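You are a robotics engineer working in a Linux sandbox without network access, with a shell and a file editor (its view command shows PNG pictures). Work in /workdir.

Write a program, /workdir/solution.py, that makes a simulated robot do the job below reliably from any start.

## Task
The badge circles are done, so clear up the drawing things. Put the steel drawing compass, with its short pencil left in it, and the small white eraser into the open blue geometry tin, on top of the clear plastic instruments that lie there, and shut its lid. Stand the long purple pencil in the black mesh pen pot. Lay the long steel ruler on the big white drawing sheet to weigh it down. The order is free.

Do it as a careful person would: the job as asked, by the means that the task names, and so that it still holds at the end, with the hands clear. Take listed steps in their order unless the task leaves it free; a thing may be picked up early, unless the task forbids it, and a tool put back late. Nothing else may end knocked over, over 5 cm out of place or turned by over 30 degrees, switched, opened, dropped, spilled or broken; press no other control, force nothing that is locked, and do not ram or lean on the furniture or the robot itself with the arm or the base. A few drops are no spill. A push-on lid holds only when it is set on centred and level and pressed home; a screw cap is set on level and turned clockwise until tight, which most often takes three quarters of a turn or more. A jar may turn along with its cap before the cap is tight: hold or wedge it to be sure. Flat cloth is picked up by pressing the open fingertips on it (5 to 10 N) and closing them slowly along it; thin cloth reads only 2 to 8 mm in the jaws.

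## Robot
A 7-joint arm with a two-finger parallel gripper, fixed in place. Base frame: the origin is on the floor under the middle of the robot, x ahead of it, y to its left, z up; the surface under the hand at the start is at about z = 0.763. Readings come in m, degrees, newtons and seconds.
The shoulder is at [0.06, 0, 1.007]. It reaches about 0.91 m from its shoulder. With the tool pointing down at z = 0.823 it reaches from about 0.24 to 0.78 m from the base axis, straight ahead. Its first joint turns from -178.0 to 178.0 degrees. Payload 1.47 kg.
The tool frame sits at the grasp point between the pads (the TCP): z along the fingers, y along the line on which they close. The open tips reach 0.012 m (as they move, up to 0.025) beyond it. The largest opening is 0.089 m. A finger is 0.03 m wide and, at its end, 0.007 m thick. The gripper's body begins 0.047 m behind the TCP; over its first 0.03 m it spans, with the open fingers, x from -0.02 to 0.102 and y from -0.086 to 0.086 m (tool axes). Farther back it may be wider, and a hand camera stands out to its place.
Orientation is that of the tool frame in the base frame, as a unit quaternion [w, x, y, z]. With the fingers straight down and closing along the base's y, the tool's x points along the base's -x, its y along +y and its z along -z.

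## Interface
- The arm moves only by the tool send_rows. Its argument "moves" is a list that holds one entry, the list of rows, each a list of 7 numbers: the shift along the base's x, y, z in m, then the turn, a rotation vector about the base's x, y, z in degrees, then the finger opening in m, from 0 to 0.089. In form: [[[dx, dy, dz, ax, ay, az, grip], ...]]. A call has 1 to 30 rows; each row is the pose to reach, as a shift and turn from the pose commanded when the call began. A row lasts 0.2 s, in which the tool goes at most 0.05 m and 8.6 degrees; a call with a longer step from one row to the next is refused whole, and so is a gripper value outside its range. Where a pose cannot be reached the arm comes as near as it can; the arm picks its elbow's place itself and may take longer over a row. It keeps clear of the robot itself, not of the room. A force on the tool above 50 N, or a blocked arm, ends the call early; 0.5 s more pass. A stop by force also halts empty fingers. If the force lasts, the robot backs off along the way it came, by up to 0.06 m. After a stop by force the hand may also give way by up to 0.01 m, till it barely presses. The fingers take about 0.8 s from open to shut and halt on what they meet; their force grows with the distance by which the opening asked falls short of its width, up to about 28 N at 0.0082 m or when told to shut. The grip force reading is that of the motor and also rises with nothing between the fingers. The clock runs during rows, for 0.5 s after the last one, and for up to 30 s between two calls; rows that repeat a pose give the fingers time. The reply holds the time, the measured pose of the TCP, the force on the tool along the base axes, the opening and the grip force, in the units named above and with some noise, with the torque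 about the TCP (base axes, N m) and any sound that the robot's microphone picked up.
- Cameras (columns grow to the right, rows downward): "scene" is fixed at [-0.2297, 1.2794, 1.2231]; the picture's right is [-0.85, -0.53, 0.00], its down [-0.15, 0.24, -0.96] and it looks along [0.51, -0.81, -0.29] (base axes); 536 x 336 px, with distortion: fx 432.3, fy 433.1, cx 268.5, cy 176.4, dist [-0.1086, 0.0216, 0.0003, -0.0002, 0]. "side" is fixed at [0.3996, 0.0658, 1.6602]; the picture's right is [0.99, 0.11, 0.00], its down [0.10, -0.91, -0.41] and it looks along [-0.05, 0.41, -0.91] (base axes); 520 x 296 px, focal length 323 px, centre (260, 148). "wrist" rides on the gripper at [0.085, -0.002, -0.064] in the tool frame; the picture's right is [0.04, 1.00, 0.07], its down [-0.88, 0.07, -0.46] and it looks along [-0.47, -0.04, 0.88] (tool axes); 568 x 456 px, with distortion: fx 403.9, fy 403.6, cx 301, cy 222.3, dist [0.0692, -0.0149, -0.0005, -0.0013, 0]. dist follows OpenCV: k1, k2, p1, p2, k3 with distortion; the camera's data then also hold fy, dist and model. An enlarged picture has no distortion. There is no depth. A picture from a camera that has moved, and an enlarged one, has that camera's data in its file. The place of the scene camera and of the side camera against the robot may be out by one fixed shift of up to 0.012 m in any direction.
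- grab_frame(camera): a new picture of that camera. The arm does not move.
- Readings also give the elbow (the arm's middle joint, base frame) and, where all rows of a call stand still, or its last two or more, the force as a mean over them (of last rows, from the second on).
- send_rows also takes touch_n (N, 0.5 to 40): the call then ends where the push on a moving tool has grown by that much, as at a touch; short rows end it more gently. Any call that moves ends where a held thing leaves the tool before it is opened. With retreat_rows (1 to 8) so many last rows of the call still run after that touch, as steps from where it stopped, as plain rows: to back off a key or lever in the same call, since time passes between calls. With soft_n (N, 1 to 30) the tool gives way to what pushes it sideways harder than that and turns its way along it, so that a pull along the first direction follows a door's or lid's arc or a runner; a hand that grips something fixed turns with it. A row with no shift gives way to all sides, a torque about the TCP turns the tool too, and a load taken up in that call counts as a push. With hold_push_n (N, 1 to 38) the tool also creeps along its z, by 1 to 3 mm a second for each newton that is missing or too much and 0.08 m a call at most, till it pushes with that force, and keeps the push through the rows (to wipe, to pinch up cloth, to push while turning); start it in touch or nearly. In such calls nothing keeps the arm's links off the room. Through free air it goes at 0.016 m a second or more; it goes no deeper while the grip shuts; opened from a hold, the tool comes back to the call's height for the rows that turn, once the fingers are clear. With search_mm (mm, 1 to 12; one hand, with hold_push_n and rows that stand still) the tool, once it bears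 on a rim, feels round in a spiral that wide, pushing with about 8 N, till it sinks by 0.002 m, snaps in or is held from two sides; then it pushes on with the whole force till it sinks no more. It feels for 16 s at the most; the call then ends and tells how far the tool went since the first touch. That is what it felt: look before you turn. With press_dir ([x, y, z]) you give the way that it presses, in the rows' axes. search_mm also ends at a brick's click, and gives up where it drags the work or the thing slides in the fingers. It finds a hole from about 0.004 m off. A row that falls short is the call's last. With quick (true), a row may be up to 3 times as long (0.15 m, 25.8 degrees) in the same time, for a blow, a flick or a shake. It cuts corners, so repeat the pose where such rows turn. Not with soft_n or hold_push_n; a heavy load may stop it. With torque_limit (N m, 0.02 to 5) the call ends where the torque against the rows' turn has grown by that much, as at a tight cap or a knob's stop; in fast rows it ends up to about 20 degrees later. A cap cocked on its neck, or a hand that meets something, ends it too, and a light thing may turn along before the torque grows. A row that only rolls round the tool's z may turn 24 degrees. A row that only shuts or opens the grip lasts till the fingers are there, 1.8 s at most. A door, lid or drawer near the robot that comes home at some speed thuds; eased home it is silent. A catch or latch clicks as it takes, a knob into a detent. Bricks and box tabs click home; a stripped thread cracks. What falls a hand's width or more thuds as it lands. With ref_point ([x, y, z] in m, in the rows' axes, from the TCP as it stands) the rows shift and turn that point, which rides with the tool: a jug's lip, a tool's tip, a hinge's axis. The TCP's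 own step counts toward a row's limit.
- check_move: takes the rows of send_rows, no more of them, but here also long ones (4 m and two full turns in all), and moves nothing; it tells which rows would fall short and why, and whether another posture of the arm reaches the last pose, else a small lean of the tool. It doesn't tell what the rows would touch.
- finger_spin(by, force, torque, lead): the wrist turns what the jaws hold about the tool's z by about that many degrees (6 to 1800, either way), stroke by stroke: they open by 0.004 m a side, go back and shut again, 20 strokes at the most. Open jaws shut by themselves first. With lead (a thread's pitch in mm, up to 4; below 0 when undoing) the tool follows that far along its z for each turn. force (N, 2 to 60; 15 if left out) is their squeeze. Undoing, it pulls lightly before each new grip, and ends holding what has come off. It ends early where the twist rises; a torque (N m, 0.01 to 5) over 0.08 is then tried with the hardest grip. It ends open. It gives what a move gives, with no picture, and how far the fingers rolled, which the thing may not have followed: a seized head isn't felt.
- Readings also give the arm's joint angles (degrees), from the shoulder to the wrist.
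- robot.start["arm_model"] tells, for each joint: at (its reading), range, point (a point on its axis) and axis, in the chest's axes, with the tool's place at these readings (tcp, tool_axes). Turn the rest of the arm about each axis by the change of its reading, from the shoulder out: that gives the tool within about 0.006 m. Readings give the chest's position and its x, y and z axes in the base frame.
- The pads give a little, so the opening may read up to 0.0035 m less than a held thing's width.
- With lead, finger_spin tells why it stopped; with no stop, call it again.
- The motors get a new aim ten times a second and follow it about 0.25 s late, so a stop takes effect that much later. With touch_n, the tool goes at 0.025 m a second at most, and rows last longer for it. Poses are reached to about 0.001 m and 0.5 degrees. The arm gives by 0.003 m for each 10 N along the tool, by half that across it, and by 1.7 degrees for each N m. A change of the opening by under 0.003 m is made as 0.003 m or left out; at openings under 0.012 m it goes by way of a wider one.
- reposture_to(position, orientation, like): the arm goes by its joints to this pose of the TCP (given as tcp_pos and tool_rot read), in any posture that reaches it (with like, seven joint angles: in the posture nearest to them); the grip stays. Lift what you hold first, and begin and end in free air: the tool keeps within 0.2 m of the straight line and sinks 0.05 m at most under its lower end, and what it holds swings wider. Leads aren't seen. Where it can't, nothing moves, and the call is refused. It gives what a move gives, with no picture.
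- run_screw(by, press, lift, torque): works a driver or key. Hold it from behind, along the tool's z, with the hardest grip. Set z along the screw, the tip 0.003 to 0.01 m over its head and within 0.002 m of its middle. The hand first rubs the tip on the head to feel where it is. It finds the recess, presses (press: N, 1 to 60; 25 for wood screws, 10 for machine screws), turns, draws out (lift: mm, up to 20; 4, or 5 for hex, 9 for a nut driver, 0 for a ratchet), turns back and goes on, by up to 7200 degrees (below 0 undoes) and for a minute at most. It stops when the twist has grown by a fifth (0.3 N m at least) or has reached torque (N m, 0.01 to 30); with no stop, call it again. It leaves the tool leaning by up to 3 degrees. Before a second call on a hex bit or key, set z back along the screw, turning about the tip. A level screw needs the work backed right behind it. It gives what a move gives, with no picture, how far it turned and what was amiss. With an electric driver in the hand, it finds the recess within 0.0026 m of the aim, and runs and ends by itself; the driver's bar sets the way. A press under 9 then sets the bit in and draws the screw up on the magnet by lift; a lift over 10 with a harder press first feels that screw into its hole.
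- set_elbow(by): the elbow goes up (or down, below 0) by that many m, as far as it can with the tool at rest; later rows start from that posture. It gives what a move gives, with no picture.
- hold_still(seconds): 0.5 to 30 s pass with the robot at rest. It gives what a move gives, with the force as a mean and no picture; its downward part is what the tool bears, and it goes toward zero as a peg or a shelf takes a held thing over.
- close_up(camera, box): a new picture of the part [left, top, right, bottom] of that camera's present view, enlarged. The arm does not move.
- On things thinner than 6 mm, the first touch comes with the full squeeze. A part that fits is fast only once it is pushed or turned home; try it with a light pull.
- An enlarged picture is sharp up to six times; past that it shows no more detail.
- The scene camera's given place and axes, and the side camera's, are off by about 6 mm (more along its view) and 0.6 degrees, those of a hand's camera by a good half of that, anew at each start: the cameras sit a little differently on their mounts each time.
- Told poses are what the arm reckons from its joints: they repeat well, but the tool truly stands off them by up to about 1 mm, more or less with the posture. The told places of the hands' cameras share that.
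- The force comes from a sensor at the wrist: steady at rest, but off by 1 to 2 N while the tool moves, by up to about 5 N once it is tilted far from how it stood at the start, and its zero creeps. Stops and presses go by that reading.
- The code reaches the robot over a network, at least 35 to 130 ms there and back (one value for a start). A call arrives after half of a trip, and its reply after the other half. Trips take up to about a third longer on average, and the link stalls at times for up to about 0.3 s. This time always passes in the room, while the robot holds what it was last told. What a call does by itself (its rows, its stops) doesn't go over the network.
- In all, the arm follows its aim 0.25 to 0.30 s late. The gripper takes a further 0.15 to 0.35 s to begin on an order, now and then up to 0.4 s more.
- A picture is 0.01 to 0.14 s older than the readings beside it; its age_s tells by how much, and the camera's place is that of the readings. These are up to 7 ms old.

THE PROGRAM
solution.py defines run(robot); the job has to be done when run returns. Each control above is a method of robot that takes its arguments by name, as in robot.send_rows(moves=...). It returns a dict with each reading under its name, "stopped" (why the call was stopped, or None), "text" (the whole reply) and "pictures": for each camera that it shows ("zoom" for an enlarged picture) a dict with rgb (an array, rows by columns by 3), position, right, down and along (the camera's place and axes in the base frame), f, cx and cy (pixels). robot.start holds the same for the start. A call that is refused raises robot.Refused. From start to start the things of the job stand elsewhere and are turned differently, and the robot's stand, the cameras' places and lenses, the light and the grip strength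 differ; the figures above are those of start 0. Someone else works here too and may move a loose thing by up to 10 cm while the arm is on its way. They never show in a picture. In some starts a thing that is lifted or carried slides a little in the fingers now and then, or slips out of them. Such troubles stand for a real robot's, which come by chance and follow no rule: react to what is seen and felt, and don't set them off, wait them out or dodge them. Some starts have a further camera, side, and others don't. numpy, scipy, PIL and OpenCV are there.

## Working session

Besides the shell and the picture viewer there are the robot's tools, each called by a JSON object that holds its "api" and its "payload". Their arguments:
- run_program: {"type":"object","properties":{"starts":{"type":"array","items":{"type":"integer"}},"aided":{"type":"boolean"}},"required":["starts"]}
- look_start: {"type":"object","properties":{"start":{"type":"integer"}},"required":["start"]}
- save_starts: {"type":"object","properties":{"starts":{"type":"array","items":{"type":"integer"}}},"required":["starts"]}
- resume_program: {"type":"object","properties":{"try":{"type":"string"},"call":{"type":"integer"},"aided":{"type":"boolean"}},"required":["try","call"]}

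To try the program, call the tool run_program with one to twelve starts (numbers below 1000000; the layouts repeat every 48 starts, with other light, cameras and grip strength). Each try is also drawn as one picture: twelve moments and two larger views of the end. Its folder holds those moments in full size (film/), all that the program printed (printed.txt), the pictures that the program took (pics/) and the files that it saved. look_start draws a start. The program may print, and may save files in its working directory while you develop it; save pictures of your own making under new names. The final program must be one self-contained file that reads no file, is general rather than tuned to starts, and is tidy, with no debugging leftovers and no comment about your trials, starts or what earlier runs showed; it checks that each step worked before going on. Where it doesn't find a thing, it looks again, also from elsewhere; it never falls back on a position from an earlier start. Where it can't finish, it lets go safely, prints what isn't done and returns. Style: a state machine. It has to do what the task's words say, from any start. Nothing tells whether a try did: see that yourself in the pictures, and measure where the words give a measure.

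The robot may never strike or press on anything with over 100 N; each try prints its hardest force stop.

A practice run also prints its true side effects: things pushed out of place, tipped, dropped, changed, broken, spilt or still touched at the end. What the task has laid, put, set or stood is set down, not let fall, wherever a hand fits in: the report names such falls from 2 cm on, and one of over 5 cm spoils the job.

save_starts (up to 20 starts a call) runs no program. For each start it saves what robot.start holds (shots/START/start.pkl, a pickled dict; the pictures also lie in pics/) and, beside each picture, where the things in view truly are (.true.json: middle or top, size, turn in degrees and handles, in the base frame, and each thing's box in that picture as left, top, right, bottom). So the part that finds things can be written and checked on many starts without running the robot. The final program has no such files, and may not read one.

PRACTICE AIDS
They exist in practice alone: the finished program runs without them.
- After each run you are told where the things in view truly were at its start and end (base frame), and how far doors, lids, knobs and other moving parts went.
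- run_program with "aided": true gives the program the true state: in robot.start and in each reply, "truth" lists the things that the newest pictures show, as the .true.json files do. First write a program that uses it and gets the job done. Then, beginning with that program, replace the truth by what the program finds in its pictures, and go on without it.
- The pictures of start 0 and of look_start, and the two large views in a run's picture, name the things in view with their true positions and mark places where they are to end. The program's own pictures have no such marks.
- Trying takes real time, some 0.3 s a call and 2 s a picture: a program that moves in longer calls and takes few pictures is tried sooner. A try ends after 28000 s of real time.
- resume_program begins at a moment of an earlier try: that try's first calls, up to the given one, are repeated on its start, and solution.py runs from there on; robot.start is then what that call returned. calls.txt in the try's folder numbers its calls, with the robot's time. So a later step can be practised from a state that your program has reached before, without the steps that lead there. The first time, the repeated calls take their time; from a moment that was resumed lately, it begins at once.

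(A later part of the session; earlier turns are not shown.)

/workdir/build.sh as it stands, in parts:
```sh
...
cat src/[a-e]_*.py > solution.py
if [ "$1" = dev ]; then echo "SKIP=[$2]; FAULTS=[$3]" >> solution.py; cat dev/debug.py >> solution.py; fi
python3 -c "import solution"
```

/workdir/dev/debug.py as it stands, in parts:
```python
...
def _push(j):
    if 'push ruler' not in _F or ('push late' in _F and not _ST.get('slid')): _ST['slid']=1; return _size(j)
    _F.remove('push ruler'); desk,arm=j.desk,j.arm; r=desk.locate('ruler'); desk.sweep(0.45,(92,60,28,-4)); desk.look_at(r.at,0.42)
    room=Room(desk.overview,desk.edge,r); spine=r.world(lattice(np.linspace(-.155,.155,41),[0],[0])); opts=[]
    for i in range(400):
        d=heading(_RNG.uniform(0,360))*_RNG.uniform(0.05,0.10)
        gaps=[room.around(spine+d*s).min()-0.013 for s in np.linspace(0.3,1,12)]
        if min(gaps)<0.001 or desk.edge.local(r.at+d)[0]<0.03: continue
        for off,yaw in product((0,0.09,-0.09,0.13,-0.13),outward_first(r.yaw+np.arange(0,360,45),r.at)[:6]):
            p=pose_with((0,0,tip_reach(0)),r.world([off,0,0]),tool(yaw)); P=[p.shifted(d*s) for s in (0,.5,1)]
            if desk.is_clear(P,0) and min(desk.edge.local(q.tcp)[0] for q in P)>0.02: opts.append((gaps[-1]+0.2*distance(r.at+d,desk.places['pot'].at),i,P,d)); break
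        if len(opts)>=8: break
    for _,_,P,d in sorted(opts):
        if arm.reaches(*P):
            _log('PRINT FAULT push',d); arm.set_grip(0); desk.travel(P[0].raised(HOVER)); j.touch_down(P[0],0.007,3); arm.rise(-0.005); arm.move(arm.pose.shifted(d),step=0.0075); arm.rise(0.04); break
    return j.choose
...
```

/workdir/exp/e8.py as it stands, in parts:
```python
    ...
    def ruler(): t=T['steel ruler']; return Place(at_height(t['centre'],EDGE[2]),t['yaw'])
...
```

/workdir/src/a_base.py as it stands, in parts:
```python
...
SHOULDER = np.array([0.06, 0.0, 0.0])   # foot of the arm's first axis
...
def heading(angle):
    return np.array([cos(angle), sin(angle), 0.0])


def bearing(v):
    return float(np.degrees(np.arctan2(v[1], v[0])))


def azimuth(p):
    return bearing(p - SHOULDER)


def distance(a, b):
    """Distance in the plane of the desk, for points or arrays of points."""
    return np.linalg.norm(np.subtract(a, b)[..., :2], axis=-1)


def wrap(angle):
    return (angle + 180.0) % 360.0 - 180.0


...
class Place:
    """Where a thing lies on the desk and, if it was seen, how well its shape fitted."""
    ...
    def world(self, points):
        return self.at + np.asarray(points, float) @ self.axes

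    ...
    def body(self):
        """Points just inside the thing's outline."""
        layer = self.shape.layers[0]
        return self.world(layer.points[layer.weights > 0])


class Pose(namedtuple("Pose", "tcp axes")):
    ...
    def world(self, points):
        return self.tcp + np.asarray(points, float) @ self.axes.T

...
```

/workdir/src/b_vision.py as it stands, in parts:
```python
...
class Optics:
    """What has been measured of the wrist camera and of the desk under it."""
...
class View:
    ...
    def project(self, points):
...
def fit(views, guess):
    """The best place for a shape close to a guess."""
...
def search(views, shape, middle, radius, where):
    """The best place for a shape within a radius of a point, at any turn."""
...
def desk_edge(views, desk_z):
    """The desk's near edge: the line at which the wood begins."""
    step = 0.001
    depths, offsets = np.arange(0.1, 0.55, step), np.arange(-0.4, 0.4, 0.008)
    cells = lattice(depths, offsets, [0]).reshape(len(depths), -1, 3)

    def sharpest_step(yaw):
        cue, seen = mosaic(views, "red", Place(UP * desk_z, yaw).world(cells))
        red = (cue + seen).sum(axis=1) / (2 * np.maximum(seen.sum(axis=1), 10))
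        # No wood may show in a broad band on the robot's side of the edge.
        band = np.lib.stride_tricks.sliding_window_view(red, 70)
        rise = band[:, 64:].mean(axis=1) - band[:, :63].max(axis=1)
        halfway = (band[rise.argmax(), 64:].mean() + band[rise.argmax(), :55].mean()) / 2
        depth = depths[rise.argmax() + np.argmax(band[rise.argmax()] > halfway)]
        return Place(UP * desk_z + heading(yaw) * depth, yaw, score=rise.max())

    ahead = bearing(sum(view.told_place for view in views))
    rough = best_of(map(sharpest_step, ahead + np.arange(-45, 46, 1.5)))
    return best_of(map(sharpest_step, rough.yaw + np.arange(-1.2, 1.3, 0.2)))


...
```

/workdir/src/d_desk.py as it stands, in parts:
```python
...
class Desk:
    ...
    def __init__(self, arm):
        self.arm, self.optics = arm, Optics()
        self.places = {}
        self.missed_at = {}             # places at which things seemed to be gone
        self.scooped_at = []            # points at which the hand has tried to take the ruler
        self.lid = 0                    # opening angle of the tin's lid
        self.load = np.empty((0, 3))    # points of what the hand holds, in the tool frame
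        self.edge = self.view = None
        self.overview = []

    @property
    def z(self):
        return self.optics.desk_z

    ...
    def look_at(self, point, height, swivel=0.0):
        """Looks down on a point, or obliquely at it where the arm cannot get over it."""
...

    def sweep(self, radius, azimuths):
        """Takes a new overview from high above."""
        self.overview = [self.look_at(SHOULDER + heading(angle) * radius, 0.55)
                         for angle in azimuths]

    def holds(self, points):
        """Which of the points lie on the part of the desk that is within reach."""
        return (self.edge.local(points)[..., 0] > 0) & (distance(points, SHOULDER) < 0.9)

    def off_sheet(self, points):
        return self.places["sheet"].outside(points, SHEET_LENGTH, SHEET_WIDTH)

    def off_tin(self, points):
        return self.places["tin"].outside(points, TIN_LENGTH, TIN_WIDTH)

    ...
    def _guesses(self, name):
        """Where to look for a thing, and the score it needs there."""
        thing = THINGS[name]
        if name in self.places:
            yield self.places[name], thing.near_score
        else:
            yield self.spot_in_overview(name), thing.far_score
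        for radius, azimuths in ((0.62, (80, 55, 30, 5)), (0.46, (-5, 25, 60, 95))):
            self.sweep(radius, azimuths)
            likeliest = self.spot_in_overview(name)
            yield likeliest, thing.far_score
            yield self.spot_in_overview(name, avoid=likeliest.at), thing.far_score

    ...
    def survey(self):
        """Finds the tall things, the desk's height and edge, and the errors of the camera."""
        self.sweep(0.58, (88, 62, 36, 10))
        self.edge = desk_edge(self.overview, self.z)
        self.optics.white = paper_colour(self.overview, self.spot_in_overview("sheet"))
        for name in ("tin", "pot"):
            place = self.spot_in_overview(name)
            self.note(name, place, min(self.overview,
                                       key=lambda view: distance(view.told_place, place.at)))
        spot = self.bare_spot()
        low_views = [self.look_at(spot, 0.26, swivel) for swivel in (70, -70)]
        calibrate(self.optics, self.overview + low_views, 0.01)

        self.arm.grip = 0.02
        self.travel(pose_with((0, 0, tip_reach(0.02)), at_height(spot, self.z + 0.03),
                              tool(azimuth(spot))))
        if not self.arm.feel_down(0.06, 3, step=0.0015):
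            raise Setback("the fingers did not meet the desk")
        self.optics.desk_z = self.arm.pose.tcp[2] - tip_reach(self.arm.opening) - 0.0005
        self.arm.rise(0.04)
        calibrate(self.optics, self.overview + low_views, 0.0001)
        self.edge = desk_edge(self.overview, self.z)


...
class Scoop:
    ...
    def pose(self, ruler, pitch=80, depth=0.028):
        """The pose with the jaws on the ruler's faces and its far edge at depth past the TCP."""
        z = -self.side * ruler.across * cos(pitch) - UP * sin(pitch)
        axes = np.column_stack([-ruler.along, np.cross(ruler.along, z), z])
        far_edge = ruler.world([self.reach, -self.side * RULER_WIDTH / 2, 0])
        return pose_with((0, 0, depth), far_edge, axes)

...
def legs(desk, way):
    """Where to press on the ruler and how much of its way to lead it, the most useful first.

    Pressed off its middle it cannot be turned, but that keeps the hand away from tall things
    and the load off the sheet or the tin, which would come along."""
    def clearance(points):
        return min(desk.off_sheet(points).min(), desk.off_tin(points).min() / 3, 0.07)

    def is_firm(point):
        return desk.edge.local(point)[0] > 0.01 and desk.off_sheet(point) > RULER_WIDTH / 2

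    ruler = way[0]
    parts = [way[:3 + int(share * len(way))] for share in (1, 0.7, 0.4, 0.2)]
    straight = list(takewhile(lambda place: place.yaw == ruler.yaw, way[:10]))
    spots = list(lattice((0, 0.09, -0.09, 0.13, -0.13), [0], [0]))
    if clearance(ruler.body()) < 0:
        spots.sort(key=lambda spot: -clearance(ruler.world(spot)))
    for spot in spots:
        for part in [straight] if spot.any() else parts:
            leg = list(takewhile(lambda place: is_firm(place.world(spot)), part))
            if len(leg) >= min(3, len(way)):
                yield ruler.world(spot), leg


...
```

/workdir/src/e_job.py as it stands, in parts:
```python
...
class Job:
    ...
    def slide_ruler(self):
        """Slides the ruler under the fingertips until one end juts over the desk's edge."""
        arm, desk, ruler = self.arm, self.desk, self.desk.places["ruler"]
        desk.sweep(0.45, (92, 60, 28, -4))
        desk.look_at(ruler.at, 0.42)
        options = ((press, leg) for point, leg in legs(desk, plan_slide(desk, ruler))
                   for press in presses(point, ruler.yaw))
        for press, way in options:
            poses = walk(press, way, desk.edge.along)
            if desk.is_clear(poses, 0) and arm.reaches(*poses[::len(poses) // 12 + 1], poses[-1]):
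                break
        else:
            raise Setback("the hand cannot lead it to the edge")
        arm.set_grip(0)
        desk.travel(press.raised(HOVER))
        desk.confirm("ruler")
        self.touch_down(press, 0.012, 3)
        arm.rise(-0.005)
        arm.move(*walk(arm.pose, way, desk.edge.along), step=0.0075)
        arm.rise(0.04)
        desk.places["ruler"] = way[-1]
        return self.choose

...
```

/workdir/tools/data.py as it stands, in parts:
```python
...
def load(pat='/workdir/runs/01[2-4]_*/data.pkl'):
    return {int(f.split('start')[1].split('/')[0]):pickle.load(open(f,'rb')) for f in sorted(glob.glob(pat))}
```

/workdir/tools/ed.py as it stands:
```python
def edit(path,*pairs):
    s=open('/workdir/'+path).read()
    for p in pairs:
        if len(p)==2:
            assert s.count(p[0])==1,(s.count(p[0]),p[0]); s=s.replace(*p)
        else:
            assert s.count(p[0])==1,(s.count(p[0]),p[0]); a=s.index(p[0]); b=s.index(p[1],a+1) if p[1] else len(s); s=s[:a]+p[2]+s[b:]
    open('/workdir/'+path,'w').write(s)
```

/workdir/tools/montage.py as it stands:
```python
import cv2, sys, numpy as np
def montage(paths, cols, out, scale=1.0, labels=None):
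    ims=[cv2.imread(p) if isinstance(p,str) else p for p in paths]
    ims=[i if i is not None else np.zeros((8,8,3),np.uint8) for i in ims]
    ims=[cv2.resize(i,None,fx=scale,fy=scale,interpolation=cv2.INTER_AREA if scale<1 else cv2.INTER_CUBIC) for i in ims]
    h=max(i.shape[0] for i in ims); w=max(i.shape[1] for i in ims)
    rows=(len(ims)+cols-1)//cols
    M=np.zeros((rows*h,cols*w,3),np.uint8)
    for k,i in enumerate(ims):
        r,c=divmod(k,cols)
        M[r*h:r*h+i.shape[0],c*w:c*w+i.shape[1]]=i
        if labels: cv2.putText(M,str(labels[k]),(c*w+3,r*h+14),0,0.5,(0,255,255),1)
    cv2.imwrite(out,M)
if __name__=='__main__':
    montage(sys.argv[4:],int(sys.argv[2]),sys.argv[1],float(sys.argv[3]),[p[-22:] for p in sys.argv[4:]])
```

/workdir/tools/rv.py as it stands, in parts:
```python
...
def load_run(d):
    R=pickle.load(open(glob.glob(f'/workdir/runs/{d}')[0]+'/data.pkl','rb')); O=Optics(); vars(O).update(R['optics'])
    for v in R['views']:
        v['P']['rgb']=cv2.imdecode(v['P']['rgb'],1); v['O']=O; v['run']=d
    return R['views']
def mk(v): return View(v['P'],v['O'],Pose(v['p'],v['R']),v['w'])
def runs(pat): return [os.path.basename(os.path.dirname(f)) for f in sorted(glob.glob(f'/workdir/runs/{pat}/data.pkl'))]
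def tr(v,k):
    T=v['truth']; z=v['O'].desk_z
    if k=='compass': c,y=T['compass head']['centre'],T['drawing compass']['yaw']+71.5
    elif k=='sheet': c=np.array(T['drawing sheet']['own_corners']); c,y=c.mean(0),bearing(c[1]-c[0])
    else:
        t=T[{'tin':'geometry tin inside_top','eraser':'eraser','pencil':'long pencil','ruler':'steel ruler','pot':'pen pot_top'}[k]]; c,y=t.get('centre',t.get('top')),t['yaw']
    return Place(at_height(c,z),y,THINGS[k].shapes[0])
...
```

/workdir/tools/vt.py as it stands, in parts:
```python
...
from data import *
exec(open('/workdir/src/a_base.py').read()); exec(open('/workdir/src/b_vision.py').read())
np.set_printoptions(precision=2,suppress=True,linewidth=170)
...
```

```bash
cd /workdir; grep -v '   \. ' runs/036_start171/log.txt | grep 'eraser at\|survey' | head -22 | cut -c1-170
```

```text
[0 0s] STATE survey survey
[25 66s]  survey z 0.7639 0.765 [ 3.1519 -4.0161 -8.0787] [0.0171 0.0784 0.1832] [0.9581 0.9978 1.0441] edge 0.3000000000000001 6.218003450893619
[25 66s] STATE tick_off survey
[25 66s] STATE choose survey
[74 156s]  seek look_in_tin eraser at [ 0.3691 -0.2368] yaw 57 err 248.0mm -86d score 0.31 seen 1.00
[74 156s]  overview eraser at [0.6739 0.002 ] yaw 151 err 251.5mm 8d score 0.57 seen 1.00
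[77 163s]  seek look_in_tin eraser at [0.5436 0.0014] yaw 50 err 255.2mm 87d score 0.23 seen 1.00
[80 166s]  seek look_in_tin eraser at [0.6639 0.1254] yaw 186 err 371.3mm 43d score 0.29 seen 1.00
[83 169s]  seek look_in_tin eraser at [0.581  0.0786] yaw 86 err 323.6mm -57d score 0.24 seen 0.26
[97 193s]  overview eraser at [ 0.533  -0.1479] yaw 68 err 126.9mm -75d score 0.50 seen 0.66
[100 199s]  seek look_in_tin eraser at [ 0.5311 -0.1303] yaw 150 err 141.7mm 7d score 0.52 seen 1.00
[103 202s]  seek look_in_tin eraser at [ 0.5306 -0.1324] yaw 149 err 140.3mm 6d score 0.58 seen 1.00
[106 206s]  seek look_in_tin eraser at [ 0.5322 -0.128 ] yaw 150 err 142.9mm 7d score 0.52 seen 1.00
[106 206s]  overview eraser at [0.6691 0.5262] yaw 97 err 771.0mm -46d score 0.49 seen 1.00
[109 215s]  seek look_in_tin eraser at [0.6712 0.5268] yaw 95 err 771.7mm -48d score 0.54 seen 1.00
[112 218s]  seek look_in_tin eraser at [0.6701 0.5281] yaw 95 err 772.9mm -48d score 0.54 seen 1.00
[115 222s]  seek look_in_tin eraser at [0.6722 0.5257] yaw 94 err 770.7mm -49d score 0.54 seen 1.00
[130 245s]  overview eraser at [ 0.3686 -0.095 ] yaw 131 err 289.1mm -12d score 0.52 seen 1.00
[133 254s]  seek look_in_tin eraser at [ 0.3749 -0.094 ] yaw 67 err 284.3mm -76d score 0.54 seen 1.00
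[136 257s]  seek look_in_tin eraser at [ 0.3691 -0.0938] yaw 131 err 289.4mm -12d score 0.51 seen 1.00
[139 260s]  seek look_in_tin eraser at [ 0.3745 -0.0959] yaw 67 err 283.7mm -76d score 0.54 seen 1.00
[139 260s]  overview eraser at [0.3297 0.188 ] yaw 59 err 518.0mm -84d score 0.47 seen 1.00
```

```bash
cd /workdir && grep -v '   \. ' runs/036_start170/log.txt | awk '/STATE pick_ruler/{f=1} f' | grep -v 'STATE choose' | uniq -c -f 3 | cut -c5-190 | head -70
```

```text
  1 [231 376s] STATE pick_ruler ruler
  1 [234 382s]  confirm ruler at [0.1112 0.4416] yaw 12 err 0.5mm -1d score 0.25 seen 0.49 known off 0
  1 [238 389s] MOVED steel ruler [0.    0.002 0.007] now [0.111, 0.444, 0.769] tcp [0.0391, 0.4205, 0.7728] last seen at call 237
  1 [240 395s] STATE lay_ruler ruler
  1 [241 395s]    unreachable would fall short: row 2, 3, 4 (row 2: the arm is stretched; short by 0.066 m and 5.0 degrees; another posture of the arm reaches the last pose)
  1 [242 395s]    unreachable would fall short: row 2, 3, 4, 5 (row 2: joint 6 at its end (1 is at the shoulder); short by 0.009 m and 2.0 degrees; another posture of the arm reach
  1 [243 395s]    unreachable would fall short: row 2, 3, 4 (row 2: the arm is stretched; short by 0.074 m and 14.0 degrees; no clear posture reaches the last pose from here; it do
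  1 [244 395s]    unreachable would fall short: row 3, 4, 5, 6 (row 3: joint 6, 7 at its end (1 is at the shoulder); short by 0.085 m and 25.0 degrees; no clear posture reaches the
  1 [245 395s]    unreachable would fall short: row 2, 3, 4 (row 2: the arm is stretched; short by 0.017 m and 1.0 degrees; another posture of the arm reaches the last pose)
  1 [246 395s]    unreachable would fall short: row 2, 3, 4, 5 (row 2: joint 6 at its end (1 is at the shoulder); short by 0.031 m and 6.0 degrees; no clear posture reaches the las
  1 [247 395s]    unreachable would fall short: row 2, 3, 4 (row 2: the arm is stretched; short by 0.069 m and 13.0 degrees; no clear posture reaches the last pose from here; it do
  1 [248 395s]    unreachable would fall short: row 3, 4, 5, 6 (row 3: joint 6 at its end (1 is at the shoulder); short by 0.112 m and 33.0 degrees; no clear posture reaches the la
  1 [249 395s]    unreachable would fall short: row 3, 4 (row 3: the arm is stretched; short by 0.033 m and 2.0 degrees; another posture of the arm reaches the last pose)
  1 [250 395s]    unreachable would fall short: row 2, 3, 4, 5 (row 2: joint 6 at its end (1 is at the shoulder); short by 0.048 m and 10.0 degrees; no clear posture reaches the la
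  1 [251 395s]    unreachable would fall short: row 2, 3, 4 (row 2: the arm is stretched; short by 0.048 m and 10.0 degrees; no clear posture reaches the last pose from here; it do
  1 [252 395s]    unreachable would fall short: row 2, 3, 4, 5, 6 (row 2: joint 6 at its end (1 is at the shoulder); short by 0.007 m and 2.0 degrees; no clear posture reaches the 
  1 [253 395s]    unreachable would fall short: row 2, 3, 4 (row 2: the arm is stretched; short by 0.059 m and 9.0 degrees; another posture of the arm reaches the last pose)
  1 [254 395s]    unreachable would fall short: row 3, 4, 5 (row 3: joint 6, 7 at its end (1 is at the shoulder); short by 0.08 m and 21.0 degrees; another posture of the arm reach
  1 [255 395s]    unreachable would fall short: row 2, 3, 4 (row 2: the arm is stretched; short by 0.013 m and 2.0 degrees; another posture of the arm reaches the last pose)
  1 [256 395s]    unreachable would fall short: row 3, 4, 5 (row 3: joint 6 at its end (1 is at the shoulder); short by 0.116 m and 31.0 degrees; no clear posture reaches the last 
  1 [257 395s]    unreachable would fall short: row 3, 4 (row 3: the arm is stretched; short by 0.034 m and 4.0 degrees; another posture of the arm reaches the last pose)
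  1 [258 395s]    unreachable would fall short: row 2, 3, 4, 5 (row 2: joint 6 at its end (1 is at the shoulder); short by 0.007 m and 2.0 degrees; no clear posture reaches the las
  1 [258 395s] PRINT ruler: the hand cannot reach the sheet
  1 [258 395s] STATE recover ruler
  1 [260 397s] STATE set_aside ruler
  1 [261 402s] STATE put_down_here ruler
  1 [265 413s] STATE look_at_sheet ruler
  1 [266 416s] PRINT ruler: a pose is out of reach
  1 [266 416s] STATE recover ruler
  1 [267 417s] STATE withdraw ruler
  1 [269 424s] STATE look_at_sheet ruler
  1 [273 430s]  seek look_at_sheet sheet at [0.4389 0.6168] yaw 132 err 0.4mm -0d score 0.91 seen 1.00
  1 [279 438s] STATE size_up_ruler ruler
  1 [282 442s]  seek size_up_ruler ruler at [0.5804 0.3369] yaw 141 err 1.2mm 0d score 0.86 seen 1.00
  1 [282 442s] STATE slide_ruler ruler
  1 [306 476s]  confirm ruler at [0.5816 0.3356] yaw 141 err 2.9mm 0d score 0.48 seen 0.52 known off 1
  1 [310 482s] MOVED drawing sheet [-0.006  0.002  0.   ] now [0.433, 0.619, 0.761] tcp [0.5471, 0.3035, 0.7867] last seen at call 309
  1 [314 505s] STATE look_at_sheet ruler
  1 [318 513s]  seek look_at_sheet sheet at [0.4335 0.6189] yaw 135 err 0.1mm -0d score 0.91 seen 1.00
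  1 [324 521s] STATE size_up_ruler ruler
  1 [327 526s]  seek size_up_ruler ruler at [0.3011 0.2473] yaw 4 err 0.3mm -0d score 0.81 seen 1.00
  1 [328 526s]    unreachable would fall short: row 3, 4, 5 (row 3: joint 4 at its end (1 is at the shoulder); short by 0.02 m and 15.0 degrees; another posture of the arm reaches 
  1 [328 526s] STATE slide_ruler ruler
  1 [350 557s]  confirm ruler at [0.301  0.2472] yaw 4 err 0.2mm -0d score 0.81 seen 1.00 known off 0
  1 [355 567s] STATE look_at_sheet ruler
  1 [359 575s]  seek look_at_sheet sheet at [0.4339 0.6185] yaw 135 err 0.6mm -0d score 0.92 seen 1.00
  1 [365 583s] STATE size_up_ruler ruler
  1 [368 588s]  seek size_up_ruler ruler at [0.2997 0.2462] yaw 13 err 0.4mm 0d score 0.86 seen 1.00
  1 [369 588s] STATE pick_ruler ruler
  1 [372 593s]  confirm ruler at [0.3003 0.2464] yaw 13 err 0.5mm 0d score 0.34 seen 0.48 known off 0
  1 [376 600s] MOVED steel ruler [-0.001  0.     0.008] now [0.299, 0.246, 0.77] tcp [0.2273, 0.2231, 0.7721] last seen at call 375
  1 [378 606s] STATE lay_ruler ruler
  1 [383 606s] PRINT FAULT drop ruler
  1 [383 612s] PRINT ruler: the arm was stopped: the held thing left the tool
  1 [383 612s] STATE recover ruler
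  1 [385 614s] STATE look_at_sheet ruler
  1 [388 620s]  seek look_at_sheet sheet at [0.4333 0.6191] yaw 135 err 0.3mm -0d score 0.90 seen 1.00
  1 [394 628s] STATE size_up_ruler ruler
  1 [397 631s]  seek size_up_ruler ruler at [0.4105 0.536 ] yaw 15 err 0.5mm 0d score 0.66 seen 1.00
  1 [397 631s] STATE slide_ruler ruler
  1 [420 663s]  confirm ruler at [0.4101 0.5352] yaw 15 err 1.3mm 0d score 0.32 seen 0.35 known off 1
  1 [425 675s] STATE look_at_sheet ruler
  1 [429 682s]  seek look_at_sheet sheet at [0.4332 0.6191] yaw 136 err 0.5mm -0d score 0.89 seen 1.00
  1 [432 686s] STATE size_up_ruler ruler
  1 [435 690s]  seek size_up_ruler ruler at [0.3189 0.5143] yaw 16 err 0.3mm -0d score 0.66 seen 1.00
  1 [435 690s] STATE slide_ruler ruler
  1 [459 723s]  confirm ruler at [0.3185 0.514 ] yaw 16 err 0.5mm -0d score 0.30 seen 0.32 known off 0
  1 [464 735s] STATE look_at_sheet ruler
  1 [467 740s]  seek look_at_sheet sheet at [0.433  0.6196] yaw 136 err 0.5mm -0d score 0.89 seen 1.00
  1 [473 748s] STATE size_up_ruler ruler
```

```bash
cd /workdir && python3 tools/rv.py 036_start171 12 97 100 100:thing 100:bright 118; python3 - <<'E'
import sys; sys.path.insert(0,'/workdir/tools')
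from rv import *
V=load_run('036_start171')
for v in V:
    if v['n']>140: break
    try: e=tr(V[30],'eraser')
    except KeyError: continue
    W=mk(v); p=fit([W],e)
    if p.seen>0.3: print(v['n'],v['tag'],round(azimuth(W.told_place)),W.project(e.at),round(float(p.score),2),round(float(p.seen),2))
E
grep -h 'survey z' runs/0[23]*/log.txt | awk '{printf "%.0f\n",$NF}' | sort -n | uniq -c | awk '{printf "%s:%s ",$2,$1}'
```

```text
16 survey 10 [560.088 211.663] 0.53 0.79
34 make_room -26 [262.354  45.646] 0.86 1.0
43 make_room -26 [260.83   42.567] 0.87 1.0
69 make_room -26 [262.323  41.931] 0.87 1.0
74 make_room -26 [262.091  43.194] 0.87 1.0
83 look_in_tin -6 [574.357 197.455] 0.32 0.36
97 look_in_tin 5 [518.713 223.631] 0.78 1.0
100 look_in_tin -18 [381.476  -7.502] 0.38 0.4
103 look_in_tin -11 [487.669   1.747] 0.45 0.49
106 look_in_tin -25 [272.728   5.738] 0.47 0.51
119 look_in_tin -5 [438.84   76.328] 0.8 1.0
6:1 39:1 40:20 41:4 42:7 43:10 44:11 45:9 46:8 48:15 49:16 50:3 51:19 52:7 
```

View /workdir/tmp/m.png

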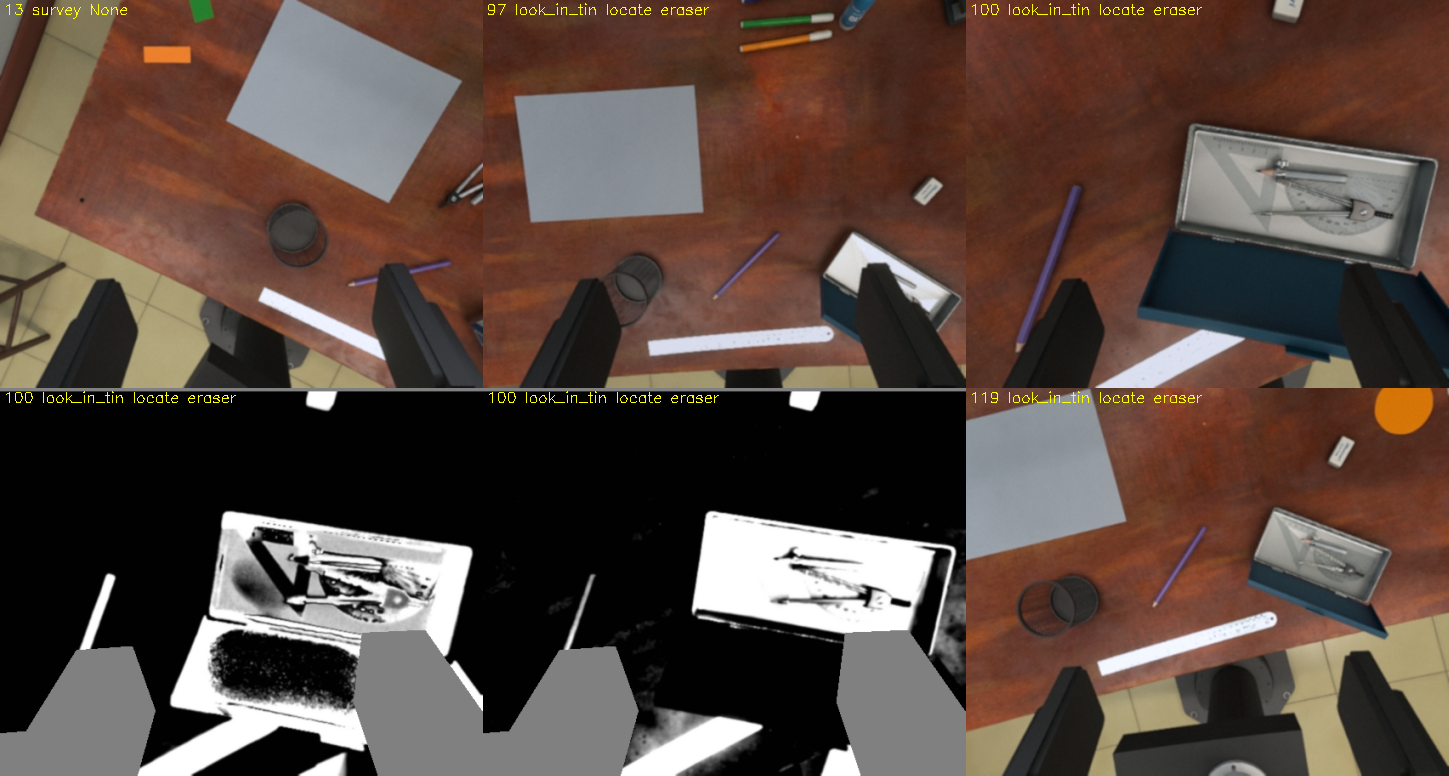

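{"api": "save_starts", "payload": {"starts": [219,267,315,363,411,459,507,555,480,481,482,483,484,485,486,487,488,489,490,491]}}

```text
shots/219: start.pkl, pics/000_scene.true.json, pics/000_wrist.true.json, pics/000_side.true.json
shots/267: start.pkl, pics/000_scene.true.json, pics/000_wrist.true.json, pics/000_side.true.json
shots/315: start.pkl, pics/000_scene.true.json, pics/000_wrist.true.json, pics/000_side.true.json
shots/363: start.pkl, pics/000_scene.true.json, pics/000_wrist.true.json, pics/000_side.true.json
shots/411: start.pkl, pics/000_scene.true.json, pics/000_wrist.true.json, pics/000_side.true.json
shots/459: start.pkl, pics/000_scene.true.json, pics/000_wrist.true.json, pics/000_side.true.json
shots/507: start.pkl, pics/000_scene.true.json, pics/000_wrist.true.json, pics/000_side.true.json
shots/555: start.pkl, pics/000_scene.true.json, pics/000_wrist.true.json, pics/000_side.true.json
shots/480: start.pkl, pics/000_scene.true.json, pics/000_wrist.true.json, pics/000_side.true.json
shots/481: start.pkl, pics/000_scene.true.json, pics/000_wrist.true.json, pics/000_side.true.json
shots/482: start.pkl, pics/000_scene.true.json, pics/000_wrist.true.json, pics/000_side.true.json
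shots/483: start.pkl, pics/000_scene.true.json, pics/000_wrist.true.json, pics/000_side.true.json
shots/484: start.pkl, pics/000_scene.true.json, pics/000_wrist.true.json, pics/000_side.true.json
shots/485: start.pkl, pics/000_scene.true.json, pics/000_wrist.true.json, pics/000_side.true.json
shots/486: start.pkl, pics/000_scene.true.json, pics/000_wrist.true.json, pics/000_side.true.json
shots/487: start.pkl, pics/000_scene.true.json, pics/000_wrist.true.json, pics/000_side.true.json
shots/488: start.pkl, pics/000_scene.true.json, pics/000_wrist.true.json, pics/000_side.true.json
shots/489: start.pkl, pics/000_scene.true.json, pics/000_wrist.true.json, pics/000_side.true.json
shots/490: start.pkl, pics/000_scene.true.json, pics/000_wrist.true.json, pics/000_side.true.json
shots/491: start.pkl, pics/000_scene.true.json, pics/000_wrist.true.json, pics/000_side.true.json
```

```bash
cd /workdir; python3 - <<'E'
import glob,re,json,numpy as np
from collections import defaultdict
D=defaultdict(dict)
for f in sorted(glob.glob('runs/0[123]*/log.txt')):
    s=int(re.search(r'start(\d+)',f)[1]); m=re.search(r'survey z.*edge (\S+) (\S+)',open(f).read())
    if m: D[s%48][s]=f"{float(m[1]):.2f}/{float(m[2]):.0f}"
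print('; '.join(f"{k}: "+' '.join(D[k].values()) for k in sorted(D)))
E
```

```text
0: 0.36/45 0.36/45 0.36/45 0.36/45; 1: 0.34/46 0.34/46 0.34/46 0.34/46; 2: 0.31/51 0.31/51 0.31/51 0.31/51; 3: 0.39/51 0.39/51 0.39/51 0.39/51; 4: 0.33/46 0.33/46 0.33/46 0.33/46; 5: 0.38/40 0.38/40 0.38/40 0.38/40; 6: 0.33/49 0.33/49 0.34/49 0.33/49; 7: 0.33/51 0.33/51 0.33/51 0.33/51; 8: 0.38/40 0.38/40 0.38/40 0.38/40; 9: 0.36/44 0.36/44 0.36/44 0.36/44; 10: 0.32/42 0.32/42 0.32/42 0.32/42; 11: 0.35/48 0.35/48 0.35/48 0.35/48; 12: 0.31/43 0.31/43 0.31/43 0.31/43; 13: 0.34/50 0.34/49 0.34/50 0.35/50; 14: 0.36/40 0.36/40 0.36/40 0.36/40; 15: 0.38/43 0.38/43 0.38/43 0.38/43; 16: 0.35/52 0.35/52 0.35/52 0.35/52; 17: 0.40/49 0.40/49 0.40/49 0.40/49; 18: 0.40/40 0.40/40 0.40/40 0.40/40; 19: 0.38/44 0.38/44 0.38/44 0.38/44; 20: 0.34/42 0.34/42 0.34/42 0.34/42; 21: 0.30/45 0.30/45 0.30/45 0.30/45; 22: 0.37/51 0.37/51 0.37/51 0.37/50; 23: 0.40/39 0.40/40 0.40/39 0.40/40; 24: 0.35/48 0.35/48 0.35/48 0.35/48; 25: 0.37/43 0.37/43 0.37/43 0.37/43; 26: 0.36/44 0.36/44 0.36/44 0.36/44; 27: 0.30/51 0.30/51 0.30/51 0.30/6; 28: 0.32/52 0.32/52 0.32/52 0.32/52; 29: 0.31/41 0.31/41 0.31/41 0.31/41; 30: 0.35/48 0.35/48 0.35/48 0.35/48; 31: 0.38/49 0.38/49 0.38/49 0.38/49; 32: 0.38/48 0.38/48 0.38/48 0.38/48; 33: 0.31/49 0.31/49 0.31/49 0.31/49; 34: 0.38/40 0.38/40 0.38/40 0.38/40; 35: 0.34/51 0.33/51 0.34/51 0.34/51
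```

{"api": "save_starts", "payload": {"starts": [492,493,494,495,496,497,498,499,500,501,502,503,504,505,506,508,509,510,511,512]}}

```text
shots/492: start.pkl, pics/000_scene.true.json, pics/000_wrist.true.json, pics/000_side.true.json
shots/493: start.pkl, pics/000_scene.true.json, pics/000_wrist.true.json, pics/000_side.true.json
shots/494: start.pkl, pics/000_scene.true.json, pics/000_wrist.true.json, pics/000_side.true.json
shots/495: start.pkl, pics/000_scene.true.json, pics/000_wrist.true.json, pics/000_side.true.json
shots/496: start.pkl, pics/000_scene.true.json, pics/000_wrist.true.json, pics/000_side.true.json
shots/497: start.pkl, pics/000_scene.true.json, pics/000_wrist.true.json, pics/000_side.true.json
shots/498: start.pkl, pics/000_scene.true.json, pics/000_wrist.true.json, pics/000_side.true.json
shots/499: start.pkl, pics/000_scene.true.json, pics/000_wrist.true.json, pics/000_side.true.json
shots/500: start.pkl, pics/000_scene.true.json, pics/000_wrist.true.json, pics/000_side.true.json
shots/501: start.pkl, pics/000_scene.true.json, pics/000_wrist.true.json, pics/000_side.true.json
shots/502: start.pkl, pics/000_scene.true.json, pics/000_wrist.true.json, pics/000_side.true.json
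shots/503: start.pkl, pics/000_scene.true.json, pics/000_wrist.true.json, pics/000_side.true.json
shots/504: start.pkl, pics/000_scene.true.json, pics/000_wrist.true.json, pics/000_side.true.json
shots/505: start.pkl, pics/000_scene.true.json, pics/000_wrist.true.json, pics/000_side.true.json
shots/506: start.pkl, pics/000_scene.true.json, pics/000_wrist.true.json, pics/000_side.true.json
shots/508: start.pkl, pics/000_scene.true.json, pics/000_wrist.true.json, pics/000_side.true.json
shots/509: start.pkl, pics/000_scene.true.json, pics/000_wrist.true.json, pics/000_side.true.json
shots/510: start.pkl, pics/000_scene.true.json, pics/000_wrist.true.json, pics/000_side.true.json
shots/511: start.pkl, pics/000_scene.true.json, pics/000_wrist.true.json, pics/000_side.true.json
shots/512: start.pkl, pics/000_scene.true.json, pics/000_wrist.true.json, pics/000_side.true.json
```

{"api": "save_starts", "payload": {"starts": [513,514,515,603,651,699,747,795,530,540,549,557,561,578,588,597,605,609,171,556]}}

```text
shots/513: start.pkl, pics/000_scene.true.json, pics/000_wrist.true.json, pics/000_side.true.json
shots/514: start.pkl, pics/000_scene.true.json, pics/000_wrist.true.json, pics/000_side.true.json
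shots/515: start.pkl, pics/000_scene.true.json, pics/000_wrist.true.json, pics/000_side.true.json
shots/603: start.pkl, pics/000_scene.true.json, pics/000_wrist.true.json, pics/000_side.true.json
shots/651: start.pkl, pics/000_scene.true.json, pics/000_wrist.true.json, pics/000_side.true.json
shots/699: start.pkl, pics/000_scene.true.json, pics/000_wrist.true.json, pics/000_side.true.json
shots/747: start.pkl, pics/000_scene.true.json, pics/000_wrist.true.json, pics/000_side.true.json
shots/795: start.pkl, pics/000_scene.true.json, pics/000_wrist.true.json, pics/000_side.true.json
shots/530: start.pkl, pics/000_scene.true.json, pics/000_wrist.true.json, pics/000_side.true.json
shots/540: start.pkl, pics/000_scene.true.json, pics/000_wrist.true.json, pics/000_side.true.json
shots/549: start.pkl, pics/000_scene.true.json, pics/000_wrist.true.json, pics/000_side.true.json
shots/557: start.pkl, pics/000_scene.true.json, pics/000_wrist.true.json, pics/000_side.true.json
shots/561: start.pkl, pics/000_scene.true.json, pics/000_wrist.true.json, pics/000_side.true.json
shots/578: start.pkl, pics/000_scene.true.json, pics/000_wrist.true.json, pics/000_side.true.json
shots/588: start.pkl, pics/000_scene.true.json, pics/000_wrist.true.json, pics/000_side.true.json
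shots/597: start.pkl, pics/000_scene.true.json, pics/000_wrist.true.json, pics/000_side.true.json
shots/605: start.pkl, pics/000_scene.true.json, pics/000_wrist.true.json, pics/000_side.true.json
shots/609: start.pkl, pics/000_scene.true.json, pics/000_wrist.true.json, pics/000_side.true.json
shots/171: start.pkl, pics/000_scene.true.json, pics/000_wrist.true.json, pics/000_side.true.json
shots/556: start.pkl, pics/000_scene.true.json, pics/000_wrist.true.json, pics/000_side.true.json
```

```bash
cd /workdir && cat > tools/stands.py <<'E'
import sys; sys.path.insert(0,'/workdir/tools')
from rv import *
import json
S=[]
for d in sorted(glob.glob('/workdir/shots/*'),key=lambda d:int(d.split('/')[-1])):
    st=pickle.load(open(d+'/start.pkl','rb')); yaw=None
    for f in glob.glob(d+'/pics/*.true.json'):
        T=json.load(open(f)); T=T if isinstance(T,list) else T.get('things',T)
        for t in T:
            if t['name']=='drawing sheet': c=np.array(t['own_corners']); yaw=bearing(c[2]-c[1])
    if yaw is None: continue
    p=np.array(st['tcp_pos']); S.append((int(d.split('/')[-1]),yaw,azimuth(p),wrap(azimuth(p)-yaw),distance(p,SHOULDER),p[2]))
S=np.array(S); print(len(S)); print(np.percentile(S[:,1:],[0,5,25,50,75,95,100],axis=0)); print(S[np.abs(S[:,1]-45)>10])
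E
python3 tools/stands.py
```

```text
96
[[  4.65  -33.643 -58.057   0.306   1.005]
 [ 38.234  -5.435 -49.378   0.332   1.014]
 [ 41.906   5.134 -38.365   0.354   1.048]
 [ 46.35   32.89  -11.391   0.41    1.07 ]
 [ 49.251  64.985  22.301   0.442   1.087]
 [ 50.02   86.712  42.25    0.495   1.107]
 [ 50.614  96.885  47.635   0.521   1.117]]
[[171.      4.65  -33.643 -38.293   0.437   1.015]]
```

```bash
cd /workdir && cat > /tmp/e.py <<'E'
import sys; sys.path.insert(0,'/workdir/tools')
from ed import edit
edit('src/b_vision.py',('np.arange(-45, 46, 1.5)','np.arange(-75, 76, 1.5)'),
('np.maximum(seen.sum(axis=1), 10)','np.maximum(seen.sum(axis=1), 30)'))
edit('src/d_desk.py',
('        self.edge = self.view = None\n        self.overview = []\n',
 '''        self.view, self.overview = None, []
        # The near edge, with its x into the desk. Until it is seen, the hand shows that way.
        self.edge = Place(SHOULDER, azimuth(arm.pose.tcp))
'''),
('    def sweep(self, radius, azimuths):','    def holds(','''    def sweep(self, radius, angles):
        """Takes a new overview from high above, at these angles from the way into the desk."""
        self.overview = [self.look_at(SHOULDER + heading(self.edge.yaw + angle) * radius, 0.55)
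                         for angle in angles]

'''),
('''        for radius, azimuths in ((0.62, (80, 55, 30, 5)), (0.46, (-5, 25, 60, 95))):
            self.sweep(radius, azimuths)
''','''        for radius, angles in ((0.62, (35, 10, -15, -40)), (0.46, (-50, -20, 15, 50))):
            self.sweep(radius, angles)
'''),
('''        self.sweep(0.58, (88, 62, 36, 10))
        self.edge = desk_edge(self.overview, self.z)
''','''        for radius, angles in ((0.45, (-15, 15)), (0.58, (43, 17, -9, -35))):
            self.sweep(radius, angles)
            self.edge = desk_edge(self.overview, self.z)
'''))
edit('src/e_job.py',('desk.sweep(0.45, (92, 60, 28, -4))','desk.sweep(0.45, (47, 15, -17, -49))'))
edit('dev/debug.py',('desk.sweep(0.45,(92,60,28,-4))','desk.sweep(0.45,(47,15,-17,-49))'))
E
python3 /tmp/e.py; cat > tools/edge1.py <<'E'
import sys; sys.path.insert(0,'/workdir/tools')
from rv import *
import re,time
from multiprocessing import Pool
def one(r):
    V=[v for v in load_run(r) if v['tag']=='slide_ruler'][:4]
    if len(V)<4: return None
    yaw=float(re.search(r'survey z.*edge (\S+) (\S+)',open(f'/workdir/runs/{r}/log.txt').read())[2])
    O=Optics(); W=[mk(dict(v,O=O)) for v in V]
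    return [wrap(desk_edge([w],0.763).yaw-yaw) for w in W]
if __name__=='__main__':
    R=sum((runs(p) for p in sys.argv[1:]),[])
    with Pool(2) as p: A=p.map(one,R)
    for r,a in zip(R,A):
        if a and np.abs(a).max()>3: print(r,np.array(a))
    A=np.array([a for a in A if a]); print(len(A),np.percentile(np.abs(A),[50,90,100],axis=0))
E
time python3 tools/edge1.py '02[5-7]*' '036*'
```

```text
025_start74 [ 4.766  0.108  0.086 -0.109]
027_start112 [-0.316 -3.524  0.151  0.109]
036_start170 [ 4.648 -0.263 -0.169 -0.334]
48 [[0.162 0.165 0.143 0.245]
 [0.531 0.387 0.431 0.54 ]
 [4.766 3.524 0.65  1.082]]
real	0m45.691s
user	1m26.142s
sys	0m1.840s
```

```bash
cd /workdir && awk -F'[][ ]' '$2>=226 && $2<=240' runs/036_start170/log.txt | grep '   \. ' | sed 's/ f \[[^]]*\]//' | cut -c1-190; echo; grep -v '   \. ' runs/036_start170/log.txt | awk -F'[][ ]' '$2>=473' | grep -v 'STATE choose' | cut -c1-170 | head -16; echo; grep -v '   \. ' runs/036_start169/log.txt | awk '/FAULT/{f=1} f' | grep -v 'STATE' | cut -c1-170 | head -18
```

```text
[226 371s]    . send_rows 2  [0.3995, 0.5525, 1.1047] w 0.0888   q [58, 12, 0, 89, 0, 50, 0]  
[228 375s]    . send_rows 14  [0.1465, 0.4151, 1.0844] w 0.0888   q [70, -32, 7, 138, 6, 46, -5]  
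[229 376s]    . send_rows 2  [0.1467, 0.4152, 1.0844] w 0.0888   q [70, -32, 7, 137, 6, 46, -5]  
[232 381s]    . send_rows 16  [0.0358, 0.4328, 0.8338] w 0.0456   q [60, 1, 33, 144, 3, 26, 77]  
[233 382s]    . send_rows 2  [0.0361, 0.4327, 0.834] w 0.0456   q [60, 1, 33, 144, 3, 26, 77]  
[235 386s]    . send_rows 11  [0.05, 0.375, 0.7666] w 0.0456   q [66, 8, 16, 165, 159, 51, -89]  
[236 388s]    . send_rows 9 5 [0.0392, 0.4189, 0.7667] w 0.0456   q [68, 13, 18, 157, 162, 46, -90]  
[237 389s]    . send_rows 1  [0.0391, 0.4189, 0.7667] w 0.0195   q [68, 13, 18, 157, 162, 46, -90]  
[238 390s]    . send_rows 1  [0.0391, 0.4205, 0.7728] w 0.0008   q [68, 11, 18, 157, 162, 45, -90]  
[239 391s]    . send_rows 1  [0.0391, 0.4204, 0.7728] w 0.0008   q [68, 11, 18, 157, 162, 45, -89]  
[240 395s]    . send_rows 13  [0.0366, 0.4319, 0.822] w 0.0008 [0.04, 0.08, 0.0] in hand [75. -0.  8.] q [42, 44, 72, 116, 123, -52, -50]  

[473 748s] STATE size_up_ruler ruler
[476 753s]  seek size_up_ruler ruler at [0.2351 0.4877] yaw 16 err 0.3mm -0d score 0.74 seen 1.00
[476 753s] STATE slide_ruler ruler
[494 777s]    unreachable would fall short: row 4 (row 4: the arm would meet the robot's body; short by 0.013 m and 8.0 degrees; another posture of the arm reaches the la
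[501 785s]  confirm ruler at [0.2365 0.488 ] yaw 16 err 1.5mm -0d score 0.29 seen 0.30 known off 0
[505 791s] MOVED drawing sheet [-0.089 -0.061  0.001] now [0.344, 0.559, 0.762] tcp [0.1368, 0.4223, 0.7861] last seen at call 504
[506 799s] STATE look_at_sheet ruler
[510 807s]  seek look_at_sheet sheet at [0.3431 0.554 ] yaw 133 err 0.1mm -0d score 0.85 seen 0.94
[513 810s]  seek look_at_sheet sheet at [0.343  0.5542] yaw 133 err 0.2mm -0d score 0.89 seen 1.00
[519 818s] STATE size_up_ruler ruler
[522 822s]  seek size_up_ruler ruler at [0.1217 0.4157] yaw 16 err 11.8mm 0d score 0.63 seen 0.85
[523 822s] STATE pick_ruler ruler
[526 828s]  confirm ruler at [0.1241 0.4162] yaw 16 err 9.4mm 0d score 0.21 seen 0.47 known off 12
[530 835s] MOVED steel ruler [0.    0.001 0.007] now [0.133, 0.42, 0.769] tcp [0.0508, 0.3902, 0.772] last seen at call 529
[532 838s] MOVED drawing sheet [-0.001 -0.007 -0.001] now [0.343, 0.545, 0.761] tcp [0.0475, 0.4013, 0.8225] last seen at call 531
[532 841s] STATE lay_ruler ruler

[193 347s] PRINT FAULT drop ruler
[193 354s] PRINT ruler: the arm was stopped: the held thing left the tool
[198 361s]  seek look_at_sheet sheet at [0.4459 0.632 ] yaw 131 err 0.7mm -0d score 0.90 seen 1.00
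[207 373s]  seek size_up_ruler ruler at [0.3613 0.4905] yaw 90 err 0.6mm 0d score 0.71 seen 1.00
[227 401s]    unreachable would fall short: row 5, 6 (row 5: the arm would meet the robot's body; short by 0.027 m and 0.0 degrees; no clear posture reaches the last pose
[229 401s]    unreachable would fall short: row 5, 6 (row 5: the arm would meet the robot's body; short by 0.033 m and 0.0 degrees; no clear posture reaches the last pose
[236 410s]  confirm ruler at [0.3617 0.484 ] yaw 91 err 7.1mm 1d score 0.20 seen 0.22 known off 1
[240 416s] MOVED drawing sheet [-0.018 -0.101 -0.001] now [0.427, 0.532, 0.764] tcp [0.3329, 0.3711, 0.7888] last seen at call 239
[241 423s] MOVED drawing sheet [-0.041 -0.068  0.002] now [0.386, 0.464, 0.766] tcp [0.2567, 0.3178, 0.7886] last seen at call 240
[245 437s]  seek look_at_sheet sheet at [0.398  0.5232] yaw 32 err 60.4mm -87d score 0.32 seen 1.00
[248 440s]  seek look_at_sheet sheet at [0.398  0.5221] yaw 33 err 59.4mm -87d score 0.32 seen 0.93
[251 444s]  seek look_at_sheet sheet at [0.3974 0.5231] yaw 33 err 60.3mm -87d score 0.25 seen 0.90
[264 463s]  overview sheet at [0.383  0.4636] yaw 122 err 2.8mm 3d score 0.75 seen 1.00
[268 472s]  seek look_at_sheet sheet at [0.3827 0.4641] yaw 122 err 3.1mm 2d score 0.82 seen 1.00
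[277 484s]  seek size_up_ruler ruler at [0.2535 0.3151] yaw 77 err 1.0mm 0d score 0.64 seen 1.00
[281 490s]  confirm ruler at [0.2543 0.3164] yaw 77 err 0.5mm -0d score 0.36 seen 0.41 known off 1
[285 497s] MOVED steel ruler [0.001 0.    0.009] now [0.255, 0.316, 0.773] tcp [0.2309, 0.2397, 0.776] last seen at call 284
[285 497s] MOVED drawing sheet [-0.008 -0.006  0.004] now [0.375, 0.457, 0.77] tcp [0.2309, 0.2397, 0.776] last seen at call 284
```

```bash
cd /workdir && cat > /tmp/e.py <<'E'
import sys; sys.path.insert(0,'/workdir/tools')
from ed import edit
edit('src/d_desk.py',
('''    def clearance(points):
        return min(desk.off_sheet(points).min(), desk.off_tin(points).min() / 3, 0.07)

''',''),
('''    if clearance(ruler.body()) < 0:
        spots.sort(key=lambda spot: -clearance(ruler.world(spot)))
''','''    propped = body[np.minimum(desk.off_sheet(body), desk.off_tin(body)) < 0]
    if len(propped):
        spots.sort(key=lambda spot: -distance(ruler.world(spot), propped).min())
'''),
('    ruler = way[0]\n','    ruler, body = way[0], way[0].body()\n'))
E
python3 /tmp/e.py; python3 - <<'E'
import glob,re,numpy as np
n=0;Q=[]
for f in sorted(glob.glob('runs/0[23]*/log.txt')):
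    L=open(f).read().split('\n')
    for i,l in enumerate(L):
        if 'STATE lay_ruler' in l and 'send_rows' in L[i-1]:
            P=[x for x in L[i-10:i] if 'send_rows' in x]
            q=[eval(re.search(r'q (\[.*?\])',x)[1]) for x in P]; n+=1; Q.append(q[-3]+q[-1])
            if abs(q[-1][2])>35 or abs(q[-1][4])>35: print(f.split('/')[1],re.search(r'\[[-\d.]+, [-\d.]+, [-\d.]+\]',P[-1])[0],q[-3],q[-1],'cannot reach' if any('cannot reach the sheet' in x for x in L[i:i+22]) else sum('unreachable' in x for x in L[i:i+18]))
print(n); print(np.percentile(Q,[0,10,50,90,100],axis=0).round())
E
```

```text
023_start55 [0.256, 0.181, 0.8179] [50, -88, -139, 172, -86, 45, 22] [100, -80, -77, 167, -75, 74, 91] 0
023_start58 [0.2212, 0.1868, 0.8127] [57, -84, -134, 171, -76, 48, 13] [98, -72, -74, 172, -70, 65, 80] 0
025_start75 [-0.0021, 0.351, 0.8285] [95, 36, 33, 120, -53, 90, 78] [69, -7, 36, 148, -9, 40, 26] 0
026_start101 [0.2332, 0.2696, 0.8284] [91, -85, -136, 167, -104, 21, 55] [125, -66, -77, 158, -71, 63, 100] 0
026_start103 [0.264, 0.1748, 0.8146] [-3, 7, 1, 167, 83, 59, -84] [5, -33, 40, 170, 46, 39, 3] 0
026_start106 [0.2225, 0.1874, 0.8202] [71, -69, -126, 173, -53, 33, 2] [84, -48, -55, 174, -46, 44, 63] 0
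026_start98 [0.2508, 0.1592, 0.8197] [56, -75, -130, 173, -65, 37, 9] [81, -56, -64, 172, -56, 51, 72] 0
031_start145 [0.2225, 0.2068, 0.8234] [82, -64, -126, 174, -47, 22, 0] [85, -42, -52, 172, -39, 39, 61] 0
031_start146 [0.2503, 0.1609, 0.8207] [53, -78, -131, 173, -70, 41, 12] [84, -61, -67, 172, -60, 56, 76] 0
031_start151 [0.2434, 0.1899, 0.821] [63, -80, -133, 172, -74, 37, 18] [96, -61, -70, 169, -63, 56, 80] 0
031_start154 [0.2218, 0.1886, 0.8126] [61, -82, -133, 171, -73, 45, 12] [96, -66, -72, 172, -66, 60, 78] 0
031_start154 [0.2222, 0.1871, 0.8122] [50, -90, -137, 171, -81, 55, 16] [102, -85, -78, 171, -77, 77, 86] 0
035_start159 [0.1737, 0.3297, 0.8171] [115, -88, -135, 160, -154, 18, 114] [145, -60, -82, 154, -74, 57, 116] 0
035_start161 [0.1937, 0.3224, 0.8213] [112, -87, -134, 160, -133, 15, 92] [142, -64, -82, 153, -74, 62, 109] 4
035_start161 [0.2446, 0.2737, 0.8217] [16, 4, 11, 168, 112, 54, -82] [16, -19, 42, 161, 37, 30, 26] 4
036_start170 [0.0366, 0.4319, 0.822] [68, 11, 18, 157, 162, 45, -90] [42, 44, 72, 116, 123, -52, -50] cannot reach
036_start177 [0.1961, 0.2075, 0.8307] [62, -85, -130, 173, -74, 51, 15] [104, -72, -68, 171, -64, 65, 79] 0
153
[[ -85.  -90. -139.  120. -154.  -75. -150.  -33.  -85.  -82.   96.  -77.
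   -52. -116.]
 [  14.  -47. -107.  138.  -88.   21.  -79.   14.  -33.  -26.  153.  -20.
    28.  -20.]
 [  55.   19.   36.  154.  -67.   72.   79.   56.  -19.    8.  163.   -9.
    34.    1.]
 [  91.   29.   52.  171.   73.   84.   84.   83.   -9.   25.  170.   14.
    44.   67.]
 [ 115.   66.   60.  174.  162.   90.  114.  145.   44.   72.  174.  123.
    77.  116.]]
```

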